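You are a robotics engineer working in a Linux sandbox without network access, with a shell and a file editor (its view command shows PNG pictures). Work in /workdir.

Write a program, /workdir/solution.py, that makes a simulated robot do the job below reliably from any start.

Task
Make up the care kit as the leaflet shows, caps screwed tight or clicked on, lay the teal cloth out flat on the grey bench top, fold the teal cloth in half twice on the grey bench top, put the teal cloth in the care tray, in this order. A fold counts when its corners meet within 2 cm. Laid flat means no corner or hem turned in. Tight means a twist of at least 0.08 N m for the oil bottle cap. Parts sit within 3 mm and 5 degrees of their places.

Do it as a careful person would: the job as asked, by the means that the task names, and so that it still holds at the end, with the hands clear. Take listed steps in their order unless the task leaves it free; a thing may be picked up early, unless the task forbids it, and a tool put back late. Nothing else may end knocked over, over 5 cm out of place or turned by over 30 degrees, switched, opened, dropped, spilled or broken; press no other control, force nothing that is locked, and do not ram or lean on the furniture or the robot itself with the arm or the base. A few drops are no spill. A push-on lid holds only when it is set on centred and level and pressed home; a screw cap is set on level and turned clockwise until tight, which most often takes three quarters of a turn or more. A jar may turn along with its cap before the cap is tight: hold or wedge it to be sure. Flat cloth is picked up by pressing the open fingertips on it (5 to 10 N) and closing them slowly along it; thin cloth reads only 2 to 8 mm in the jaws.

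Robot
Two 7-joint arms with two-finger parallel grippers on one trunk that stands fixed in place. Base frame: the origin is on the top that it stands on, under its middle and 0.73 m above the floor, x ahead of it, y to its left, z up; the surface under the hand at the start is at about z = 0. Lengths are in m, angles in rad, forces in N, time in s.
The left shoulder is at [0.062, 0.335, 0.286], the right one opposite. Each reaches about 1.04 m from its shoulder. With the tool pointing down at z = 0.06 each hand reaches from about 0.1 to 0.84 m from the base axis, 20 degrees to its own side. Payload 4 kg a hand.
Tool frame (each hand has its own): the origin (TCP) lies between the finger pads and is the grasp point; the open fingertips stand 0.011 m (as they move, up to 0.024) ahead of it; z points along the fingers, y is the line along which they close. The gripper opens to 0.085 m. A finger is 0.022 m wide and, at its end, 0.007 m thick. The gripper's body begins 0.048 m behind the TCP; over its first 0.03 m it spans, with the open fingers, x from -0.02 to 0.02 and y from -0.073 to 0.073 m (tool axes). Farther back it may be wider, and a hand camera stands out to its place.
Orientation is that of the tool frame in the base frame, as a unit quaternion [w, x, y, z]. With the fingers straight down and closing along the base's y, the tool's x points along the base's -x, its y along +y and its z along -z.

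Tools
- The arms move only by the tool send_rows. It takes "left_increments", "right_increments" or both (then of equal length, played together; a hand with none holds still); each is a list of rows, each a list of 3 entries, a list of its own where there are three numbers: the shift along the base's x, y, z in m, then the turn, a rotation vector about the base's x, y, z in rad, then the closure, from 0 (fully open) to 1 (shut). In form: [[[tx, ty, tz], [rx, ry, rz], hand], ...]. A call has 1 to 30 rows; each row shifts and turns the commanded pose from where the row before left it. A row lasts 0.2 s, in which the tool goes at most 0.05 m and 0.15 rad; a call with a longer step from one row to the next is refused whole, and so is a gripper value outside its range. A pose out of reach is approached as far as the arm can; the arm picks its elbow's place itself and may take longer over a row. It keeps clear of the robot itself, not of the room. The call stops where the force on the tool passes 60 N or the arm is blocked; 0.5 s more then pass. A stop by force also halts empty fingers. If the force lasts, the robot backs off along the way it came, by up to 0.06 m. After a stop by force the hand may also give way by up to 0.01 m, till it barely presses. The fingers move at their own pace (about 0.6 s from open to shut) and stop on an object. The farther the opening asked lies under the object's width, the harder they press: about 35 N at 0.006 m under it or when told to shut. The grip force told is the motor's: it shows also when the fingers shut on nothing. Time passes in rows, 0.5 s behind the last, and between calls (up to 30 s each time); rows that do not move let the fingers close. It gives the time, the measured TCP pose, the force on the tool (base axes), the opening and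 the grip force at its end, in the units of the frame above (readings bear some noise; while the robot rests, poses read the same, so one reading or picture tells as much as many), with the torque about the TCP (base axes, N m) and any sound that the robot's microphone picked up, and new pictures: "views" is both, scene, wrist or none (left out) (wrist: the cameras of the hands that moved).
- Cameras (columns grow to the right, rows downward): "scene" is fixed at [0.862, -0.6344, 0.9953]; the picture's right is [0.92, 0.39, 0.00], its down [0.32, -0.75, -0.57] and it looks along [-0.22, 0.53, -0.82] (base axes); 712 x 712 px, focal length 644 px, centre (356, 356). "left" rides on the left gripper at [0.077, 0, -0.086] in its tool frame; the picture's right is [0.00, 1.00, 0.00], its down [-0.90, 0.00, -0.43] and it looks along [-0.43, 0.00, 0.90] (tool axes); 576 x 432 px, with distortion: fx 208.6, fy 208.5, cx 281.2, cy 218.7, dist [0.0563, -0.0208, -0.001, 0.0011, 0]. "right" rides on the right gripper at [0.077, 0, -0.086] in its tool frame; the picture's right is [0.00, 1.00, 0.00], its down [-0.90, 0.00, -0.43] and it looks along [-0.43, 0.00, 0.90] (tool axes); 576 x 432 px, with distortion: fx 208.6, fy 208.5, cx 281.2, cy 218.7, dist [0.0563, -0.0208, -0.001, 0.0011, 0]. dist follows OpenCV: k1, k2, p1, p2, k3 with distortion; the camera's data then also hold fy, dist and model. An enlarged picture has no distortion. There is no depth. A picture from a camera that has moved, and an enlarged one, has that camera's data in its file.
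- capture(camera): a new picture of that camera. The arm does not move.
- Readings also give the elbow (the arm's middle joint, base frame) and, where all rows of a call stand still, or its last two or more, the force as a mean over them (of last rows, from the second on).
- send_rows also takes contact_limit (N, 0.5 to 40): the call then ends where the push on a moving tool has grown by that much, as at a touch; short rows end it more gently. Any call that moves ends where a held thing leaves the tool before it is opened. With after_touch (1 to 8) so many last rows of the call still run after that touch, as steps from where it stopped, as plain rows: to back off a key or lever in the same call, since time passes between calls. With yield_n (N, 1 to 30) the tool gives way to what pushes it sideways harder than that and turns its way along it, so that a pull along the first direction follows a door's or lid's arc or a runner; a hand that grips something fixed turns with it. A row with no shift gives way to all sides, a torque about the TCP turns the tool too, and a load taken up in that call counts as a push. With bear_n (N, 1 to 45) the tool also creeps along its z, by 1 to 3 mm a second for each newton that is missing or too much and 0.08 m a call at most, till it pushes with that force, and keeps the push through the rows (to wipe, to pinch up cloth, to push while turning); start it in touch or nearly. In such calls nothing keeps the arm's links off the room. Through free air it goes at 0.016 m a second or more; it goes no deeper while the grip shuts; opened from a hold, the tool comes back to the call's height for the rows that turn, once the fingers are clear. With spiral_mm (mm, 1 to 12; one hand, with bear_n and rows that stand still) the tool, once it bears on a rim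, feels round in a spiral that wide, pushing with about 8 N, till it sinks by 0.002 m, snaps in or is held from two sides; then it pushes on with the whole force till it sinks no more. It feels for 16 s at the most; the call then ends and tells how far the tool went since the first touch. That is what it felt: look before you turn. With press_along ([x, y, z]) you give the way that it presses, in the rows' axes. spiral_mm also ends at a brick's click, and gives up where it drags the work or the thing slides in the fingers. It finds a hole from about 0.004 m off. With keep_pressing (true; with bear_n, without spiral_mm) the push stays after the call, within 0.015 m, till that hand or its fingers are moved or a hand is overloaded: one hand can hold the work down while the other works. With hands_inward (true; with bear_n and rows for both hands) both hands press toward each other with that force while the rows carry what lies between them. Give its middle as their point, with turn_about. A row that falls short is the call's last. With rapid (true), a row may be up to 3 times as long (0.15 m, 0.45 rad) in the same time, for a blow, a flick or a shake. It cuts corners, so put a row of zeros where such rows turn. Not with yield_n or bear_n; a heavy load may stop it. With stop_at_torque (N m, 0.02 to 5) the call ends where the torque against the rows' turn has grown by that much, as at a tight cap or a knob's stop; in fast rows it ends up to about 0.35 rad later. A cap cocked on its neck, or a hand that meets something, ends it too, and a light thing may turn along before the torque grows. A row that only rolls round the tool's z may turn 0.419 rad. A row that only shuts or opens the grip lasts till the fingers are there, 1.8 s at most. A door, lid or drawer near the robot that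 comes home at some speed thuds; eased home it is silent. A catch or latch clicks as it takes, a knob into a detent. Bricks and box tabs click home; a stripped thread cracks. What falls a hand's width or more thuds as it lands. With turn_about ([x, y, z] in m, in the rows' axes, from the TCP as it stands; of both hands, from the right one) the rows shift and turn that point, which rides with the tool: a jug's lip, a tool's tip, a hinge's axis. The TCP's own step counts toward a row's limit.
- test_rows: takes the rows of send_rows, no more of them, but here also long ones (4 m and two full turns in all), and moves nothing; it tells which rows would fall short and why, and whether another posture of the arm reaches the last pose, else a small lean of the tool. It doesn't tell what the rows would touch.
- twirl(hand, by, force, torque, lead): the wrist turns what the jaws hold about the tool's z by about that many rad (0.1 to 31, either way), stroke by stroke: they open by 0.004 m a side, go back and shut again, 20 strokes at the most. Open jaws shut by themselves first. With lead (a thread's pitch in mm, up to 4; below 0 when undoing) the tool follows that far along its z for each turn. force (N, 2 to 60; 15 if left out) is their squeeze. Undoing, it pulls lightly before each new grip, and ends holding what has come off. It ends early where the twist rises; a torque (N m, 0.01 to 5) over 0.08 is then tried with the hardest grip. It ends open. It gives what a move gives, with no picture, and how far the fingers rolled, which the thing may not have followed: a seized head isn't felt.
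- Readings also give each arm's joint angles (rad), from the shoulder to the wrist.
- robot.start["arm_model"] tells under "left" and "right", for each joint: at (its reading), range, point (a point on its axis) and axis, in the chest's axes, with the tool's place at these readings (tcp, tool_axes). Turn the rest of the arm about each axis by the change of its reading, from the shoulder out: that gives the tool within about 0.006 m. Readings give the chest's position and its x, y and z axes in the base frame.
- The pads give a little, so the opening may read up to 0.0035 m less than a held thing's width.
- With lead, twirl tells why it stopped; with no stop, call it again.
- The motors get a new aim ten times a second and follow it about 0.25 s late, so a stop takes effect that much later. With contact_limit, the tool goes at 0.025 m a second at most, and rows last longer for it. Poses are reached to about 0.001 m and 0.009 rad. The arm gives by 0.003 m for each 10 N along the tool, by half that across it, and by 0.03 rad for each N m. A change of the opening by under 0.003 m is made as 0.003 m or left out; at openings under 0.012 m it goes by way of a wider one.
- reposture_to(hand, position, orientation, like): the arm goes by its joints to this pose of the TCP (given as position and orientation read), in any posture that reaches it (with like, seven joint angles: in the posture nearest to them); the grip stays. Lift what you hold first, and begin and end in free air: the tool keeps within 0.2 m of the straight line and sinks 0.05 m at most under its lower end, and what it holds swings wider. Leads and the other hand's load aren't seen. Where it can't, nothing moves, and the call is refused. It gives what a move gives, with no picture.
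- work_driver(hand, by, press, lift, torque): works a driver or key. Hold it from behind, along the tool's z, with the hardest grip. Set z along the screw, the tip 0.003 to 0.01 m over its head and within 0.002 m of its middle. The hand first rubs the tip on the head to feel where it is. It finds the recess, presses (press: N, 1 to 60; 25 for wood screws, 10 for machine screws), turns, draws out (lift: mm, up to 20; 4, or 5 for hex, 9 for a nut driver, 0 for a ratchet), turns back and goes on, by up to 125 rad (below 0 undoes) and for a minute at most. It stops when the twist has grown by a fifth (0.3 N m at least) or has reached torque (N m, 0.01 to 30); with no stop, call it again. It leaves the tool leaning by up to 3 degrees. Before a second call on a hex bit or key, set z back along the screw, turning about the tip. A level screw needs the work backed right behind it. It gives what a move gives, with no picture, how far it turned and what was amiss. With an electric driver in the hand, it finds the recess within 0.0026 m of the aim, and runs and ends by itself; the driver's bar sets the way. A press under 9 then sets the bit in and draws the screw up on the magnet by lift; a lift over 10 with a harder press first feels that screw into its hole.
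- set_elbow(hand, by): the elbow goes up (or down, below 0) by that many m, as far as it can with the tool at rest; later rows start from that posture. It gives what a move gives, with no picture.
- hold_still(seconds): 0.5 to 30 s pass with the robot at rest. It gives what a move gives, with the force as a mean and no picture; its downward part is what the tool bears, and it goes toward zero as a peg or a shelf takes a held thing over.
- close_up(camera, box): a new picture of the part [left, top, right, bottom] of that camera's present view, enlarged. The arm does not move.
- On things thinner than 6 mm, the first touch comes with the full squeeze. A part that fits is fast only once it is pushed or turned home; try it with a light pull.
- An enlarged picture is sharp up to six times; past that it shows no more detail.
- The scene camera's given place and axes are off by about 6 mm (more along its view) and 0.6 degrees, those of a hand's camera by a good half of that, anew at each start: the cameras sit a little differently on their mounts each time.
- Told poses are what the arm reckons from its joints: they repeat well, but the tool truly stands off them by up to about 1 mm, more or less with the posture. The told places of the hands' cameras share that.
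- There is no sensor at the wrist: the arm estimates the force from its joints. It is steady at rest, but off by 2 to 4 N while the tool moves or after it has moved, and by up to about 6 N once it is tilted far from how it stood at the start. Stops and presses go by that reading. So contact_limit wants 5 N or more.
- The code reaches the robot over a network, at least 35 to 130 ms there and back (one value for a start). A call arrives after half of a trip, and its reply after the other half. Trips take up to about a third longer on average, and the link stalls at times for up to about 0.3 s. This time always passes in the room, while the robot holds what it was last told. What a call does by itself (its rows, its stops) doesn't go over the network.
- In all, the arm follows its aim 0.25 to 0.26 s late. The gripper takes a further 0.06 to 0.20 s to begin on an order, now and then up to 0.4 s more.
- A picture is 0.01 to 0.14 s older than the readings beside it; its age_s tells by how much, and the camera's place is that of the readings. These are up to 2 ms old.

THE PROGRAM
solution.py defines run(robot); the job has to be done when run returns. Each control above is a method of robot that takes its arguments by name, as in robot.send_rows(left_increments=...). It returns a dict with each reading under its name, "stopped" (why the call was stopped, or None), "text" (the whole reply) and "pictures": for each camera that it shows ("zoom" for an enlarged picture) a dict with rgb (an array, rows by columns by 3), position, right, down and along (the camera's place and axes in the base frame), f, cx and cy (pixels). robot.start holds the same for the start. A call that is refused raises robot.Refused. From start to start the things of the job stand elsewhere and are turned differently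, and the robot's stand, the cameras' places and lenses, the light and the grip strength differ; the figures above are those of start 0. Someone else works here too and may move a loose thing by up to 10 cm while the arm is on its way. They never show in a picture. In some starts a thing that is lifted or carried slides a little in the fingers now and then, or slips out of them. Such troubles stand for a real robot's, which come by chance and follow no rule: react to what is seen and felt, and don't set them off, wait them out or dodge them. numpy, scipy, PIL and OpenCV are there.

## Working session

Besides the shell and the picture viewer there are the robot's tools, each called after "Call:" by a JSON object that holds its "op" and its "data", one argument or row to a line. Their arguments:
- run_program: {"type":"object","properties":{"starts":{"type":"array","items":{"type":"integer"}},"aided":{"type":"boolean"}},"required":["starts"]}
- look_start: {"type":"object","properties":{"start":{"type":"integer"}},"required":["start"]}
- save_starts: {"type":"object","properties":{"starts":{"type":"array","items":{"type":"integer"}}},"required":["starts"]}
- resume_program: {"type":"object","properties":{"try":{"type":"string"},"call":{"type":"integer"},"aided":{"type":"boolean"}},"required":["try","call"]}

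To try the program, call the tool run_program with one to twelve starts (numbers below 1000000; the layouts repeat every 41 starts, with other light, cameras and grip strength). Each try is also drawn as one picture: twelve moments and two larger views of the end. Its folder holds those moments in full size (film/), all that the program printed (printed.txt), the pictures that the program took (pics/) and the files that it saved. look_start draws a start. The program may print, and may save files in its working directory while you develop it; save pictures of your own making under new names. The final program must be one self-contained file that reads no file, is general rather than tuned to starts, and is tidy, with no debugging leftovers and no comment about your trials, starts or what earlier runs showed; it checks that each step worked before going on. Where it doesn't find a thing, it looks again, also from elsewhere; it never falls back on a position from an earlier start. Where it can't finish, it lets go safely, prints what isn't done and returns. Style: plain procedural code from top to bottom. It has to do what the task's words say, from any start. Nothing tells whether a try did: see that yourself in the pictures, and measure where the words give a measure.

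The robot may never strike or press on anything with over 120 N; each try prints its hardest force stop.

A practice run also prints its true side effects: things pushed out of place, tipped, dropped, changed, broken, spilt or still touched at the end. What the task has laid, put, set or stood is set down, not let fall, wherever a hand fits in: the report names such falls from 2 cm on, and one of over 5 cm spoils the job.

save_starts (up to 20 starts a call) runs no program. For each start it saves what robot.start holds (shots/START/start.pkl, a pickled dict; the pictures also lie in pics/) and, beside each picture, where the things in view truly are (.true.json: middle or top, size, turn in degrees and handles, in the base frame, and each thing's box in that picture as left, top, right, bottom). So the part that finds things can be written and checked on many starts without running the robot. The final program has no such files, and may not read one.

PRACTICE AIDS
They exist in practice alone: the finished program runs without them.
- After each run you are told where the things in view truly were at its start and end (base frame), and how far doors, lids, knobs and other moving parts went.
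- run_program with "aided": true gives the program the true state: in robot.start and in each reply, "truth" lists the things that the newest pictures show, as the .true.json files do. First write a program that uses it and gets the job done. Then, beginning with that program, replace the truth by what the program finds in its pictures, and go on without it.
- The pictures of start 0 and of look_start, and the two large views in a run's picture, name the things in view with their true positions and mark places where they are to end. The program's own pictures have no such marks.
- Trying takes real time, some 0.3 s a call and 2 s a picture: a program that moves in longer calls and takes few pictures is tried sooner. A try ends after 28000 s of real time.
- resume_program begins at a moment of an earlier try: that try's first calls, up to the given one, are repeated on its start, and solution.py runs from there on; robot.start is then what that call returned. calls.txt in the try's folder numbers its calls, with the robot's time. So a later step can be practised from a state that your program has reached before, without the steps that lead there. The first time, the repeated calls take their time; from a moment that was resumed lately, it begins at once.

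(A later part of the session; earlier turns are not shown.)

Call:
{"op": "run_program", "data": {
  "starts": [0,1,2,3,7,8,9,11,13,15,19,25],
  "aided": true
}}

```text
start 0: the program ran to its end; ended at 405 s after 203 calls; force stops 0; side effects: none; picture: runs/035_start0/film.png
truly, at the start (base frame, m): care tray middle [0.551, 0.288, 0.015], turned 82.0 degrees; beeswax tin middle [0.685, 0.477, 0.028], turned -174.0 degrees; wood soap bottle middle [0.551, 0.453, 0.054], turned 161.0 degrees; worktop oil bottle middle [0.49, 0.464, 0.061], turned 92.0 degrees; oil bottle cap middle [0.442, 0.526, 0.015], turned -42.0 degrees; soap bottle cap middle [0.55, 0.516, 0.018], turned 160.0 degrees; beeswax tin lid middle [0.62, 0.582, 0.012], turned 62.0 degrees; teal cloth middle [0.516, -0.014, 0.019], its own corners [[0.54, -0.124, 0.001], [0.534, -0.014, 0.001], [0.412, 0.083, 0.011], [0.575, -0.045, 0.001]], 24% lying open; grey bench top top [0.34, 0.113, 0.0], turned 90.0 degrees; care tray top [0.586, 0.284, 0.006], turned 82.0 degrees; worktop care leaflet middle [0.26, 0.112, 0.133], turned 90.0 degrees; care goods board middle [0.573, 0.503, 0.004], turned 92.0 degrees; beige shorts middle [0.217, 0.555, 0.037], its own corners (two of the hem, then the upper outer ends) [[0.226, 0.606, 0.005], [0.107, 0.599, 0.005], [0.094, 0.49, 0.009], [0.244, 0.465, 0.007]], the middle of its top edge [0.139, 0.536, 0.005], 19% lying open; laser bracket middle [0.76, 0.723, 0.311], slid to -0.0 (shut 0.0, open 0.16); clothes tub middle [0.205, 0.561, 0.03], turned -180.0 degrees
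truly, at the end (base frame, m): care tray middle [0.551, 0.288, 0.015], turned 82.0 degrees; beeswax tin middle [0.685, 0.477, 0.028], turned -174.0 degrees; wood soap bottle middle [0.551, 0.453, 0.054], turned 161.0 degrees; worktop oil bottle middle [0.49, 0.464, 0.061], turned 92.0 degrees; oil bottle cap middle [0.442, 0.526, 0.015], turned -42.0 degrees; soap bottle cap middle [0.55, 0.516, 0.018], turned 160.0 degrees; beeswax tin lid middle [0.62, 0.582, 0.012], turned 62.0 degrees; teal cloth middle [0.598, 0.277, 0.013], its own corners [[0.636, 0.204, 0.033], [0.652, 0.207, 0.034], [0.655, 0.207, 0.041], [0.647, 0.218, 0.029]], 25% lying open; grey bench top top [0.34, 0.113, 0.0], turned 90.0 degrees; care tray top [0.586, 0.284, 0.006], turned 82.0 degrees; worktop care leaflet middle [0.26, 0.112, 0.133], turned 90.0 degrees; care goods board middle [0.573, 0.503, 0.004], turned 92.0 degrees
truly, parts that move: laser bracket slides from 0 (shut) to 160 (open) mm: -0 at the start, -0 to -0 on the way, -0 at the end; laser pole crank turns from 0 (shut) to 2880 (open) degrees: -0 at the start, -0 to -0 on the way, -0 at the end

start 1: the program ran to its end; ended at 417 s after 203 calls; force stops 0; side effects: none; picture: runs/035_start1/film.png
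truly, at the start (base frame, m): care tray middle [0.51, 0.302, 0.015], turned 3.0 degrees; beeswax tin middle [0.644, 0.518, 0.028], turned 90.0 degrees; wood soap bottle middle [0.543, 0.498, 0.054], turned 166.0 degrees; worktop oil bottle middle [0.402, 0.519, 0.05], turned -90.0 degrees; oil bottle cap middle [0.49, 0.476, 0.014], turned 15.0 degrees; soap bottle cap middle [0.587, 0.57, 0.018], turned -74.0 degrees; beeswax tin lid middle [0.566, 0.67, 0.007], turned 134.0 degrees; teal cloth middle [0.559, 0.095, 0.02], its own corners [[0.616, 0.002, 0.002], [0.604, 0.099, 0.007], [0.438, 0.151, 0.004], [0.611, 0.097, 0.008]], 17% lying open; grey bench top top [0.34, 0.162, 0.0], turned 90.0 degrees; care tray top [0.511, 0.267, 0.006], turned 3.0 degrees; worktop care leaflet middle [0.26, 0.162, 0.133], turned 90.0 degrees; beige shorts middle [0.217, 0.605, 0.037], its own corners (two of the hem, then the upper outer ends) [[0.226, 0.656, 0.005], [0.107, 0.649, 0.005], [0.094, 0.54, 0.009], [0.243, 0.515, 0.007]], the middle of its top edge [0.139, 0.586, 0.005], 19% lying open; care goods board middle [0.56, 0.55, 0.004], turned 90.0 degrees; clothes tub middle [0.204, 0.611, 0.03], turned 180.0 degrees
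truly, at the end (base frame, m): care tray middle [0.514, 0.303, 0.015], turned 3.0 degrees; beeswax tin middle [0.644, 0.518, 0.028], turned 90.0 degrees; wood soap bottle middle [0.543, 0.498, 0.054], turned 166.0 degrees; worktop oil bottle middle [0.402, 0.519, 0.05], turned -90.0 degrees; oil bottle cap middle [0.49, 0.476, 0.014], turned 15.0 degrees; soap bottle cap middle [0.587, 0.57, 0.018], turned -74.0 degrees; beeswax tin lid middle [0.566, 0.67, 0.007], turned 134.0 degrees; teal cloth middle [0.551, -0.169, 0.012], its own corners [[0.522, -0.251, 0.001], [0.53, -0.251, 0.004], [0.615, -0.134, 0.001], [0.609, -0.02, 0.001]], 36% lying open; grey bench top top [0.34, 0.162, 0.0], turned 90.0 degrees; care tray top [0.516, 0.268, 0.006], turned 3.0 degrees; worktop care leaflet middle [0.258, 0.163, 0.133], turned 90.0 degrees
truly, parts that move: laser bracket slides from 0 (shut) to 160 (open) mm: -0 at the start, -0 to -0 on the way, -0 at the end

start 2: the program ran to its end; ended at 450 s after 220 calls; force stops 0; side effects: none; picture: runs/035_start2/film.png
truly, at the start (base frame, m): care tray middle [0.533, 0.308, 0.015], turned 91.0 degrees; beeswax tin middle [0.644, 0.468, 0.028], turned 90.0 degrees; wood soap bottle middle [0.56, 0.464, 0.054], turned 90.0 degrees; worktop oil bottle middle [0.492, 0.455, 0.061], turned 135.0 degrees; oil bottle cap middle [0.495, 0.531, 0.017], turned 126.0 degrees; soap bottle cap middle [0.502, 0.611, 0.01], turned 169.0 degrees; beeswax tin lid middle [0.623, 0.58, 0.012], turned 44.0 degrees; teal cloth middle [0.571, 0.004, 0.021], its own corners [[0.606, -0.1, 0.001], [0.588, -0.012, 0.002], [0.482, 0.105, 0.001], [0.61, -0.014, 0.035]], 19% lying open; grey bench top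 top [0.34, 0.112, 0.0], turned 90.0 degrees; care tray top [0.568, 0.308, 0.006], turned 91.0 degrees; worktop care leaflet middle [0.26, 0.112, 0.133], turned 90.0 degrees; care goods board middle [0.56, 0.5, 0.004], turned 90.0 degrees; beige shorts middle [0.217, 0.555, 0.037], its own corners (two of the hem, then the upper outer ends) [[0.227, 0.606, 0.005], [0.107, 0.599, 0.005], [0.095, 0.49, 0.009], [0.244, 0.465, 0.007]], the middle of its top edge [0.14, 0.536, 0.005], 19% lying open; laser bracket middle [0.76, 0.723, 0.311], slid to -0.0 (shut 0.0, open 0.16); clothes tub middle [0.205, 0.561, 0.03], turned 180.0 degrees
truly, at the end (base frame, m): care tray middle [0.533, 0.308, 0.015], turned 91.0 degrees; beeswax tin middle [0.644, 0.468, 0.028], turned 90.0 degrees; wood soap bottle middle [0.56, 0.464, 0.054], turned 90.0 degrees; worktop oil bottle middle [0.492, 0.455, 0.061], turned 135.0 degrees; oil bottle cap middle [0.495, 0.531, 0.017], turned 126.0 degrees; soap bottle cap middle [0.502, 0.611, 0.01], turned 169.0 degrees; beeswax tin lid middle [0.623, 0.58, 0.012], turned 44.0 degrees; teal cloth middle [0.524, 0.012, 0.012], its own corners [[0.537, -0.094, 0.024], [0.555, 0.074, 0.002], [0.591, 0.009, 0.01], [0.5, -0.118, 0.001]], 27% lying open; grey bench top top [0.34, 0.112, 0.0], turned 90.0 degrees; care tray top [0.568, 0.308, 0.006], turned 91.0 degrees; worktop care leaflet middle [0.26, 0.112, 0.133], turned 90.0 degrees
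truly, parts that move: laser bracket slides from 0 (shut) to 160 (open) mm: -0 at the start, -0 to -0 on the way, -0 at the end; laser pole crank turns from 0 (shut) to 2880 (open) degrees: -0 at the start, -0 to -0 on the way, -0 at the end

start 3: the program ran to its end; ended at 428 s after 200 calls; force stops 0; side effects: none; picture: runs/035_start3/film.png
truly, at the start (base frame, m): care tray middle [0.564, 0.303, 0.015], turned 98.0 degrees; beeswax tin middle [0.694, 0.55, 0.026], turned -90.0 degrees; wood soap bottle middle [0.56, 0.464, 0.054], turned 90.0 degrees; worktop oil bottle middle [0.476, 0.464, 0.061], turned 90.0 degrees; oil bottle cap middle [0.444, 0.518, 0.017], turned 32.0 degrees; soap bottle cap middle [0.614, 0.62, 0.01], turned -170.0 degrees; beeswax tin lid middle [0.528, 0.57, 0.013], turned -32.0 degrees; teal cloth middle [0.506, -0.011, 0.021], its own corners [[0.542, -0.131, 0.004], [0.509, -0.019, 0.001], [0.405, 0.068, 0.001], [0.566, -0.012, 0.011]], 21% lying open; grey bench top top [0.34, 0.113, 0.0], turned 90.0 degrees; care tray top [0.598, 0.308, 0.006], turned 98.0 degrees; worktop care leaflet middle [0.26, 0.112, 0.133], turned 90.0 degrees; care goods board middle [0.56, 0.5, 0.004], turned 90.0 degrees; beige shorts middle [0.217, 0.555, 0.037], its own corners (two of the hem, then the upper outer ends) [[0.226, 0.606, 0.005], [0.107, 0.599, 0.005], [0.094, 0.49, 0.009], [0.244, 0.465, 0.007]], the middle of its top edge [0.139, 0.536, 0.005], 19% lying open; clothes tub middle [0.205, 0.561, 0.03], turned -180.0 degrees
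truly, at the end (base frame, m): care tray middle [0.564, 0.303, 0.015], turned 98.0 degrees; beeswax tin middle [0.694, 0.55, 0.026], turned -90.0 degrees; wood soap bottle middle [0.56, 0.464, 0.054], turned 90.0 degrees; worktop oil bottle middle [0.476, 0.464, 0.061], turned 90.0 degrees; oil bottle cap middle [0.444, 0.518, 0.017], turned 32.0 degrees; soap bottle cap middle [0.614, 0.62, 0.01], turned -170.0 degrees; beeswax tin lid middle [0.528, 0.57, 0.013], turned -32.0 degrees; teal cloth middle [0.42, -0.072, 0.01], its own corners [[0.424, -0.075, 0.033], [0.375, -0.113, 0.016], [0.377, 0.089, 0.004], [0.476, 0.024, 0.006]], 28% lying open; grey bench top top [0.34, 0.113, 0.0], turned 90.0 degrees; care tray top [0.598, 0.308, 0.006], turned 98.0 degrees; worktop care leaflet middle [0.26, 0.112, 0.133], turned 90.0 degrees
truly, parts that move: laser bracket slides from 0 (shut) to 160 (open) mm: -0 at the start, -0 to -0 on the way, -0 at the end; laser pole crank turns from 0 (shut) to 2880 (open) degrees: -0 at the start, -0 to -0 on the way, -0 at the end; spares carton right bottom flap turns from 90 (shut) to 0 (open) degrees: -0 at the start, -0 to -0 on the way, -0 at the end; spares carton back bottom flap turns from 90 (shut) to 0 (open) degrees: 0 at the start, 0 to 0 on the way, 0 at the end; spares carton front bottom flap turns from 90 (shut) to 0 (open) degrees: 0 at the start, 0 to 0 on the way, 0 at the end; spares carton left bottom flap turns from 90 (shut) to 0 (open) degrees: 0 at the start, 0 to 0 on the way, 0 at the end

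start 7: the program ran to its end; ended at 456 s after 225 calls; force stops 0; side effects: none; picture: runs/035_start7/film.png
truly, at the start (base frame, m): care tray middle [0.522, 0.293, 0.015], turned 90.0 degrees; beeswax tin middle [0.696, 0.457, 0.026], turned -31.0 degrees; wood soap bottle middle [0.56, 0.464, 0.054], turned 90.0 degrees; worktop oil bottle middle [0.476, 0.464, 0.061], turned 90.0 degrees; oil bottle cap middle [0.476, 0.538, 0.017], turned 90.0 degrees; soap bottle cap middle [0.536, 0.602, 0.01], turned 90.0 degrees; beeswax tin lid middle [0.624, 0.617, 0.007], turned 33.0 degrees; teal cloth middle [0.499, 0.015, 0.018], its own corners [[0.541, -0.095, 0.001], [0.521, 0.005, 0.002], [0.387, 0.109, 0.001], [0.567, 0.026, 0.01]], 23% lying open; grey bench top top [0.34, 0.113, 0.0], turned 90.0 degrees; care tray top [0.557, 0.293, 0.006], turned 90.0 degrees; worktop care leaflet middle [0.26, 0.112, 0.133], turned 90.0 degrees; care goods board middle [0.56, 0.5, 0.004], turned 90.0 degrees; laser bracket middle [0.76, 0.723, 0.311], slid to -0.0 (shut 0.0, open 0.16); beige shorts middle [0.217, 0.555, 0.037], its own corners (two of the hem, then the upper outer ends) [[0.226, 0.606, 0.005], [0.107, 0.599, 0.005], [0.094, 0.49, 0.009], [0.244, 0.465, 0.007]], the middle of its top edge [0.139, 0.536, 0.005], 19% lying open; clothes tub middle [0.205, 0.561, 0.03], turned -180.0 degrees; blue quick clamp release tab middle [0.507, 0.941, 0.163], slid to -0.0 (shut 0.0, open 0.004)
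truly, at the end (base frame, m): care tray middle [0.522, 0.293, 0.015], turned 90.0 degrees; beeswax tin middle [0.696, 0.457, 0.026], turned -31.0 degrees; wood soap bottle middle [0.56, 0.464, 0.054], turned 90.0 degrees; worktop oil bottle middle [0.476, 0.464, 0.061], turned 90.0 degrees; oil bottle cap middle [0.476, 0.538, 0.017], turned 90.0 degrees; soap bottle cap middle [0.536, 0.602, 0.01], turned 90.0 degrees; beeswax tin lid middle [0.624, 0.617, 0.007], turned 33.0 degrees; teal cloth middle [0.564, 0.324, 0.02], its own corners [[0.635, 0.234, 0.013], [0.563, 0.325, 0.007], [0.545, 0.263, 0.007], [0.628, 0.225, 0.007]], 29% lying open; grey bench top top [0.34, 0.113, 0.0], turned 90.0 degrees; care tray top [0.557, 0.293, 0.006], turned 90.0 degrees; worktop care leaflet middle [0.26, 0.112, 0.133], turned 90.0 degrees; care goods board middle [0.56, 0.5, 0.004], turned 90.0 degrees
truly, parts that move: laser bracket slides from 0 (shut) to 160 (open) mm: -0 at the start, -0 to -0 on the way, -0 at the end; blue quick clamp release tab slides from 0 (shut) to 4 (open) mm: -0 at the start, -0 to -0 on the way, -0 at the end; laser pole crank turns from 0 (shut) to 2880 (open) degrees: -0 at the start, -0 to -0 on the way, -0 at the end

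start 8: the program ran to its end; ended at 489 s after 229 calls; force stops 0; side effects: none; picture: runs/035_start8/film.png
truly, at the start (base frame, m): care tray middle [0.539, 0.219, 0.015], turned 31.0 degrees; beeswax tin middle [0.681, 0.454, 0.028], turned -71.0 degrees; wood soap bottle middle [0.605, 0.364, 0.018], turned 179.0 degrees; worktop oil bottle middle [0.476, 0.464, 0.061], turned 90.0 degrees; oil bottle cap middle [0.464, 0.522, 0.017], turned 176.0 degrees; soap bottle cap middle [0.562, 0.613, 0.01], turned -135.0 degrees; beeswax tin lid middle [0.637, 0.571, 0.013], turned -73.0 degrees; teal cloth middle [0.568, 0.038, 0.03], its own corners [[0.606, -0.071, 0.001], [0.582, 0.052, 0.001], [0.492, 0.162, 0.007], [0.615, 0.039, 0.02]], 19% lying open; grey bench top top [0.34, 0.113, 0.0], turned 90.0 degrees; care tray top [0.557, 0.189, 0.006], turned 31.0 degrees; worktop care leaflet middle [0.26, 0.112, 0.133], turned 90.0 degrees; care goods board middle [0.56, 0.5, 0.004], turned 90.0 degrees; beige shorts middle [0.217, 0.555, 0.037], its own corners (two of the hem, then the upper outer ends) [[0.226, 0.606, 0.005], [0.107, 0.599, 0.005], [0.094, 0.49, 0.009], [0.244, 0.465, 0.007]], the middle of its top edge [0.139, 0.536, 0.005], 19% lying open; clothes tub middle [0.205, 0.561, 0.03], turned -180.0 degrees; laser bracket middle [0.76, 0.723, 0.311], slid to -0.0 (shut 0.0, open 0.16)
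truly, at the end (base frame, m): care tray middle [0.539, 0.219, 0.015], turned 31.0 degrees; beeswax tin middle [0.681, 0.454, 0.028], turned -71.0 degrees; wood soap bottle middle [0.605, 0.364, 0.018], turned 179.0 degrees; worktop oil bottle middle [0.476, 0.464, 0.061], turned 90.0 degrees; oil bottle cap middle [0.464, 0.522, 0.017], turned 176.0 degrees; soap bottle cap middle [0.562, 0.613, 0.01], turned -135.0 degrees; beeswax tin lid middle [0.637, 0.571, 0.013], turned -73.0 degrees; teal cloth middle [0.535, 0.185, 0.012], its own corners [[0.523, 0.105, 0.024], [0.519, 0.102, 0.03], [0.537, 0.09, 0.012], [0.543, 0.092, 0.016]], 24% lying open; grey bench top top [0.34, 0.113, 0.0], turned 90.0 degrees; care tray top [0.557, 0.189, 0.006], turned 31.0 degrees; worktop care leaflet middle [0.26, 0.112, 0.133], turned 90.0 degrees
truly, parts that move: laser bracket slides from 0 (shut) to 160 (open) mm: -0 at the start, -0 to -0 on the way, -0 at the end; laser pole crank turns from 0 (shut) to 2880 (open) degrees: -0 at the start, -0 to -0 on the way, -0 at the end; pilot drill battery release button slides from 0 (shut) to 4 (open) mm: -0 at the start, -0 to -0 on the way, -0 at the end

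start 9: the program ran to its end; ended at 513 s after 243 calls; force stops 0; side effects: none; picture: runs/035_start9/film.png
truly, at the start (base frame, m): care tray middle [0.555, 0.289, 0.015], turned 91.0 degrees; beeswax tin middle [0.591, 0.459, 0.028], turned 144.0 degrees; wood soap bottle middle [0.654, 0.535, 0.054], turned -179.0 degrees; worktop oil bottle middle [0.4, 0.446, 0.055], turned 111.0 degrees; oil bottle cap middle [0.515, 0.481, 0.017], turned -146.0 degrees; soap bottle cap middle [0.56, 0.538, 0.018], turned 90.0 degrees; beeswax tin lid middle [0.575, 0.616, 0.007], turned -131.0 degrees; teal cloth middle [0.511, 0.011, 0.019], its own corners [[0.533, -0.102, 0.001], [0.51, 0.001, 0.001], [0.423, 0.113, 0.001], [0.561, -0.009, 0.024]], 21% lying open; grey bench top top [0.34, 0.113, 0.0], turned 90.0 degrees; care tray top [0.59, 0.29, 0.006], turned 91.0 degrees; worktop care leaflet middle [0.26, 0.112, 0.133], turned 90.0 degrees; beige shorts middle [0.217, 0.555, 0.037], its own corners (two of the hem, then the upper outer ends) [[0.226, 0.606, 0.005], [0.106, 0.599, 0.005], [0.093, 0.49, 0.009], [0.243, 0.465, 0.007]], the middle of its top edge [0.138, 0.537, 0.005], 19% lying open; care goods board middle [0.56, 0.5, 0.004], turned 90.0 degrees; clothes tub middle [0.204, 0.561, 0.03], turned 180.0 degrees; laser bracket middle [0.76, 0.723, 0.311], slid to -0.0 (shut 0.0, open 0.16)
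truly, at the end (base frame, m): care tray middle [0.555, 0.289, 0.015], turned 91.0 degrees; beeswax tin middle [0.591, 0.459, 0.028], turned 144.0 degrees; wood soap bottle middle [0.654, 0.535, 0.054], turned -179.0 degrees; worktop oil bottle middle [0.4, 0.446, 0.055], turned 111.0 degrees; oil bottle cap middle [0.515, 0.481, 0.017], turned -146.0 degrees; soap bottle cap middle [0.56, 0.538, 0.018], turned 90.0 degrees; beeswax tin lid middle [0.575, 0.616, 0.007], turned -131.0 degrees; teal cloth middle [0.609, 0.282, 0.011], its own corners [[0.677, 0.232, 0.02], [0.667, 0.21, 0.007], [0.679, 0.218, 0.013], [0.674, 0.214, 0.014]], 25% lying open; grey bench top top [0.34, 0.113, 0.0], turned 90.0 degrees; care tray top [0.59, 0.29, 0.006], turned 91.0 degrees; worktop care leaflet middle [0.26, 0.112, 0.133], turned 90.0 degrees; care goods board middle [0.56, 0.5, 0.004], turned 90.0 degrees
truly, parts that move: laser bracket slides from 0 (shut) to 160 (open) mm: -0 at the start, -0 to -0 on the way, -0 at the end; laser pole crank turns from 0 (shut) to 2880 (open) degrees: -0 at the start, -0 to -0 on the way, -0 at the end

start 11: the program ran to its end; ended at 420 s after 205 calls; force stops 0; side effects: none; picture: runs/035_start11/film.png
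truly, at the start (base frame, m): care tray middle [0.52, 0.302, 0.015], turned 89.0 degrees; beeswax tin middle [0.644, 0.468, 0.028], turned 90.0 degrees; wood soap bottle middle [0.527, 0.443, 0.054], turned 24.0 degrees; worktop oil bottle middle [0.466, 0.451, 0.061], turned -93.0 degrees; oil bottle cap middle [0.454, 0.559, 0.017], turned 8.0 degrees; soap bottle cap middle [0.549, 0.511, 0.018], turned 104.0 degrees; beeswax tin lid middle [0.527, 0.619, 0.007], turned -61.0 degrees; teal cloth middle [0.523, -0.009, 0.018], its own corners [[0.571, -0.115, 0.001], [0.532, -0.025, 0.003], [0.434, 0.071, 0.001], [0.485, -0.03, 0.001]], 22% lying open; grey bench top top [0.34, 0.112, 0.0], turned 90.0 degrees; care tray top [0.555, 0.301, 0.006], turned 89.0 degrees; worktop care leaflet middle [0.26, 0.112, 0.133], turned 90.0 degrees; care goods board middle [0.56, 0.5, 0.004], turned 90.0 degrees; beige shorts middle [0.217, 0.555, 0.037], its own corners (two of the hem, then the upper outer ends) [[0.227, 0.606, 0.005], [0.107, 0.599, 0.005], [0.095, 0.49, 0.009], [0.244, 0.465, 0.007]], the middle of its top edge [0.14, 0.536, 0.005], 19% lying open; laser bracket middle [0.76, 0.723, 0.311], slid to -0.0 (shut 0.0, open 0.16); clothes tub middle [0.205, 0.561, 0.03], turned 180.0 degrees; blue quick clamp middle [0.495, 0.934, 0.163], turned 90.0 degrees
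truly, at the end (base frame, m): care tray middle [0.52, 0.302, 0.015], turned 89.0 degrees; beeswax tin middle [0.644, 0.468, 0.028], turned 90.0 degrees; wood soap bottle middle [0.527, 0.443, 0.054], turned 24.0 degrees; worktop oil bottle middle [0.466, 0.451, 0.061], turned -93.0 degrees; oil bottle cap middle [0.454, 0.559, 0.017], turned 8.0 degrees; soap bottle cap middle [0.549, 0.511, 0.018], turned 104.0 degrees; beeswax tin lid middle [0.527, 0.619, 0.007], turned -61.0 degrees; teal cloth middle [0.452, -0.052, 0.008], its own corners [[0.497, -0.009, 0.044], [0.569, -0.111, 0.001], [0.484, -0.19, 0.019], [0.451, -0.069, 0.011]], 36% lying open; grey bench top top [0.34, 0.112, 0.0], turned 90.0 degrees; care tray top [0.555, 0.301, 0.006], turned 89.0 degrees; worktop care leaflet middle [0.26, 0.112, 0.133], turned 90.0 degrees
truly, parts that move: laser bracket slides from 0 (shut) to 160 (open) mm: -0 at the start, -0 to -0 on the way, -0 at the end; blue quick clamp release tab slides from 0 (shut) to 4 (open) mm: -0 at the start, -0 to -0 on the way, -0 at the end; laser pole crank turns from 0 (shut) to 2880 (open) degrees: -0 at the start, -0 to -0 on the way, -0 at the end; spares carton front bottom flap turns from 90 (shut) to 0 (open) degrees: 0 at the start, 0 to 0 on the way, 0 at the end

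start 13: the program ran to its end; ended at 423 s after 201 calls; force stops 0; side effects: none; picture: runs/035_start13/film.png
truly, at the start (base frame, m): care tray middle [0.547, 0.239, 0.015], turned -6.0 degrees; beeswax tin middle [0.655, 0.446, 0.028], turned -129.0 degrees; wood soap bottle middle [0.538, 0.443, 0.054], turned -13.0 degrees; worktop oil bottle middle [0.475, 0.48, 0.061], turned 153.0 degrees; oil bottle cap middle [0.467, 0.572, 0.014], turned -67.0 degrees; soap bottle cap middle [0.545, 0.548, 0.018], turned -145.0 degrees; beeswax tin lid middle [0.613, 0.582, 0.011], turned -4.0 degrees; teal cloth middle [0.588, 0.032, 0.022], its own corners [[0.641, -0.058, 0.001], [0.612, 0.039, 0.001], [0.487, 0.11, 0.001], [0.633, 0.023, 0.045]], 16% lying open; grey bench top top [0.34, 0.113, 0.0], turned 90.0 degrees; care tray top [0.543, 0.204, 0.006], turned -6.0 degrees; worktop care leaflet middle [0.26, 0.112, 0.133], turned 90.0 degrees; care goods board middle [0.56, 0.5, 0.004], turned 90.0 degrees; laser bracket middle [0.76, 0.723, 0.311], slid to -0.0 (shut 0.0, open 0.16); beige shorts middle [0.217, 0.555, 0.037], its own corners (two of the hem, then the upper outer ends) [[0.226, 0.606, 0.005], [0.107, 0.599, 0.005], [0.094, 0.49, 0.009], [0.244, 0.465, 0.007]], the middle of its top edge [0.139, 0.536, 0.005], 19% lying open; clothes tub middle [0.205, 0.561, 0.03], turned -180.0 degrees
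truly, at the end (base frame, m): care tray middle [0.547, 0.239, 0.015], turned -6.0 degrees; beeswax tin middle [0.655, 0.446, 0.028], turned -129.0 degrees; wood soap bottle middle [0.538, 0.443, 0.054], turned -13.0 degrees; worktop oil bottle middle [0.475, 0.48, 0.061], turned 153.0 degrees; oil bottle cap middle [0.467, 0.572, 0.014], turned -67.0 degrees; soap bottle cap middle [0.545, 0.548, 0.018], turned -145.0 degrees; beeswax tin lid middle [0.613, 0.582, 0.011], turned -4.0 degrees; teal cloth middle [0.538, -0.099, 0.003], its own corners [[0.677, -0.25, 0.005], [0.683, 0.04, 0.001], [0.393, 0.03, 0.001], [0.417, -0.215, 0.001]], 91% lying open; grey bench top top [0.34, 0.113, 0.0], turned 90.0 degrees; care tray top [0.543, 0.204, 0.006], turned -6.0 degrees; worktop care leaflet middle [0.26, 0.112, 0.133], turned 90.0 degrees
truly, parts that move: laser bracket slides from 0 (shut) to 160 (open) mm: -0 at the start, -0 to -0 on the way, -0 at the end; laser pole crank turns from 0 (shut) to 2880 (open) degrees: -0 at the start, -0 to -0 on the way, -0 at the end; blue quick clamp release tab slides from 0 (shut) to 4 (open) mm: -0 at the start, -0 to -0 on the way, -0 at the end

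start 15: the program ran to its end; ended at 577 s after 283 calls; force stops 0; side effects: none; picture: runs/035_start15/film.png
truly, at the start (base frame, m): care tray middle [0.549, 0.291, 0.015], turned 88.0 degrees; beeswax tin middle [0.691, 0.471, 0.027], turned 170.0 degrees; wood soap bottle middle [0.58, 0.463, 0.054], turned -163.0 degrees; worktop oil bottle middle [0.445, 0.472, 0.061], turned 38.0 degrees; oil bottle cap middle [0.427, 0.575, 0.013], turned -41.0 degrees; soap bottle cap middle [0.515, 0.52, 0.018], turned 13.0 degrees; beeswax tin lid middle [0.53, 0.595, 0.011], turned -76.0 degrees; teal cloth middle [0.508, 0.019, 0.016], its own corners [[0.546, -0.096, 0.004], [0.536, 0.005, 0.001], [0.411, 0.081, 0.001], [0.477, -0.018, 0.017]], 22% lying open; grey bench top top [0.34, 0.112, 0.0], turned 90.0 degrees; care tray top [0.584, 0.289, 0.006], turned 88.0 degrees; worktop care leaflet middle [0.26, 0.112, 0.133], turned 90.0 degrees; care goods board middle [0.559, 0.509, 0.004], turned 92.0 degrees; beige shorts middle [0.217, 0.555, 0.037], its own corners (two of the hem, then the upper outer ends) [[0.227, 0.606, 0.005], [0.107, 0.599, 0.005], [0.095, 0.49, 0.009], [0.244, 0.465, 0.007]], the middle of its top edge [0.14, 0.536, 0.005], 19% lying open; clothes tub middle [0.205, 0.561, 0.03], turned 180.0 degrees; laser bracket middle [0.76, 0.723, 0.311], slid to -0.0 (shut 0.0, open 0.16)
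truly, at the end (base frame, m): care tray middle [0.549, 0.291, 0.015], turned 88.0 degrees; beeswax tin middle [0.691, 0.471, 0.027], turned 170.0 degrees; wood soap bottle middle [0.58, 0.463, 0.054], turned -163.0 degrees; worktop oil bottle middle [0.445, 0.472, 0.061], turned 38.0 degrees; oil bottle cap middle [0.427, 0.575, 0.013], turned -41.0 degrees; soap bottle cap middle [0.515, 0.52, 0.018], turned 13.0 degrees; beeswax tin lid middle [0.53, 0.595, 0.011], turned -76.0 degrees; teal cloth middle [0.606, 0.275, 0.013], its own corners [[0.675, 0.217, 0.023], [0.654, 0.205, 0.024], [0.665, 0.203, 0.011], [0.661, 0.205, 0.009]], 25% lying open; grey bench top top [0.34, 0.112, 0.0], turned 90.0 degrees; care tray top [0.584, 0.289, 0.006], turned 88.0 degrees; worktop care leaflet middle [0.26, 0.112, 0.133], turned 90.0 degrees; care goods board middle [0.559, 0.509, 0.004], turned 92.0 degrees
truly, parts that move: laser bracket slides from 0 (shut) to 160 (open) mm: -0 at the start, -0 to -0 on the way, -0 at the end; laser pole crank turns from 0 (shut) to 2880 (open) degrees: -0 at the start, -0 to -0 on the way, -0 at the end

start 19: the program ran to its end; ended at 407 s after 210 calls; force stops 0; side effects: none; picture: runs/035_start19/film.png
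truly, at the start (base frame, m): care tray middle [0.55, 0.252, 0.015], turned 68.0 degrees; beeswax tin middle [0.68, 0.455, 0.028], turned 34.0 degrees; wood soap bottle middle [0.579, 0.461, 0.054], turned 91.0 degrees; worktop oil bottle middle [0.459, 0.472, 0.061], turned 150.0 degrees; oil bottle cap middle [0.494, 0.534, 0.017], turned 91.0 degrees; soap bottle cap middle [0.524, 0.617, 0.01], turned 46.0 degrees; beeswax tin lid middle [0.616, 0.617, 0.007], turned 44.0 degrees; teal cloth middle [0.513, 0.007, 0.017], its own corners [[0.561, -0.107, 0.003], [0.548, -0.007, 0.001], [0.413, 0.085, 0.001], [0.501, -0.027, 0.025]], 22% lying open; grey bench top top [0.34, 0.112, 0.0], turned 90.0 degrees; care tray top [0.582, 0.239, 0.006], turned 68.0 degrees; worktop care leaflet middle [0.26, 0.112, 0.133], turned 90.0 degrees; care goods board middle [0.579, 0.497, 0.004], turned 91.0 degrees; beige shorts middle [0.217, 0.555, 0.037], its own corners (two of the hem, then the upper outer ends) [[0.227, 0.606, 0.005], [0.107, 0.599, 0.005], [0.095, 0.49, 0.009], [0.244, 0.465, 0.007]], the middle of its top edge [0.14, 0.536, 0.005], 19% lying open; clothes tub middle [0.205, 0.561, 0.03], turned 180.0 degrees; laser bracket middle [0.76, 0.723, 0.311], slid to -0.0 (shut 0.0, open 0.16)
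truly, at the end (base frame, m): care tray middle [0.55, 0.252, 0.015], turned 68.0 degrees; beeswax tin middle [0.68, 0.455, 0.028], turned 34.0 degrees; wood soap bottle middle [0.579, 0.461, 0.054], turned 91.0 degrees; worktop oil bottle middle [0.459, 0.472, 0.061], turned 150.0 degrees; oil bottle cap middle [0.494, 0.534, 0.017], turned 91.0 degrees; soap bottle cap middle [0.524, 0.617, 0.01], turned 46.0 degrees; beeswax tin lid middle [0.616, 0.617, 0.007], turned 44.0 degrees; teal cloth middle [0.533, -0.064, 0.003], its own corners [[0.672, 0.078, 0.001], [0.391, 0.069, 0.013], [0.393, -0.212, 0.001], [0.674, -0.155, 0.001]], 90% lying open; grey bench top top [0.34, 0.112, 0.0], turned 90.0 degrees; care tray top [0.582, 0.239, 0.006], turned 68.0 degrees; worktop care leaflet middle [0.26, 0.112, 0.133], turned 90.0 degrees
truly, parts that move: laser bracket slides from 0 (shut) to 160 (open) mm: -0 at the start, -0 to -0 on the way, -0 at the end; laser pole crank turns from 0 (shut) to 2880 (open) degrees: -0 at the start, -0 to -0 on the way, -0 at the end

start 25: the program ran to its end; ended at 352 s after 189 calls; force stops 0; side effects: none; picture: runs/035_start25/film.png
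truly, at the start (base frame, m): care tray middle [0.554, 0.339, 0.015], turned 91.0 degrees; beeswax tin middle [0.644, 0.518, 0.028], turned 90.0 degrees; wood soap bottle middle [0.56, 0.514, 0.054], turned 90.0 degrees; worktop oil bottle middle [0.476, 0.514, 0.061], turned 90.0 degrees; oil bottle cap middle [0.44, 0.577, 0.017], turned 58.0 degrees; soap bottle cap middle [0.615, 0.67, 0.01], turned 98.0 degrees; beeswax tin lid middle [0.527, 0.603, 0.015], turned 2.0 degrees; teal cloth middle [0.567, 0.066, 0.017], its own corners [[0.602, -0.055, 0.002], [0.595, 0.049, 0.001], [0.47, 0.14, 0.001], [0.519, 0.035, 0.001]], 23% lying open; grey bench top top [0.34, 0.163, 0.0], turned 90.0 degrees; care tray top [0.589, 0.339, 0.006], turned 91.0 degrees; care goods board middle [0.56, 0.55, 0.004], turned 90.0 degrees; worktop care leaflet middle [0.26, 0.162, 0.133], turned 90.0 degrees; beige shorts middle [0.217, 0.605, 0.037], its own corners (two of the hem, then the upper outer ends) [[0.226, 0.656, 0.005], [0.107, 0.649, 0.005], [0.094, 0.54, 0.009], [0.244, 0.515, 0.007]], the middle of its top edge [0.139, 0.586, 0.005], 19% lying open; laser bracket middle [0.76, 0.773, 0.311], slid to -0.0 (shut 0.0, open 0.16); clothes tub middle [0.205, 0.611, 0.03], turned -180.0 degrees; blue quick clamp release tab middle [0.507, 0.991, 0.163], slid to -0.0 (shut 0.0, open 0.004)
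truly, at the end (base frame, m): care tray middle [0.554, 0.339, 0.015], turned 91.0 degrees; beeswax tin middle [0.644, 0.518, 0.028], turned 90.0 degrees; wood soap bottle middle [0.56, 0.514, 0.054], turned 90.0 degrees; worktop oil bottle middle [0.476, 0.514, 0.061], turned 90.0 degrees; oil bottle cap middle [0.44, 0.577, 0.017], turned 58.0 degrees; soap bottle cap middle [0.615, 0.67, 0.01], turned 98.0 degrees; beeswax tin lid middle [0.527, 0.603, 0.015], turned 2.0 degrees; teal cloth middle [0.542, -0.027, 0.003], its own corners [[0.686, -0.174, 0.001], [0.662, 0.096, 0.016], [0.397, 0.113, 0.001], [0.41, -0.165, 0.001]], 93% lying open; grey bench top top [0.34, 0.163, 0.0], turned 90.0 degrees; care tray top [0.589, 0.339, 0.006], turned 91.0 degrees; worktop care leaflet middle [0.26, 0.162, 0.133], turned 90.0 degrees
truly, parts that move: laser bracket slides from 0 (shut) to 160 (open) mm: -0 at the start, -0 to -0 on the way, -0 at the end; blue quick clamp release tab slides from 0 (shut) to 4 (open) mm: -0 at the start, -0 to -0 on the way, -0 at the end
```

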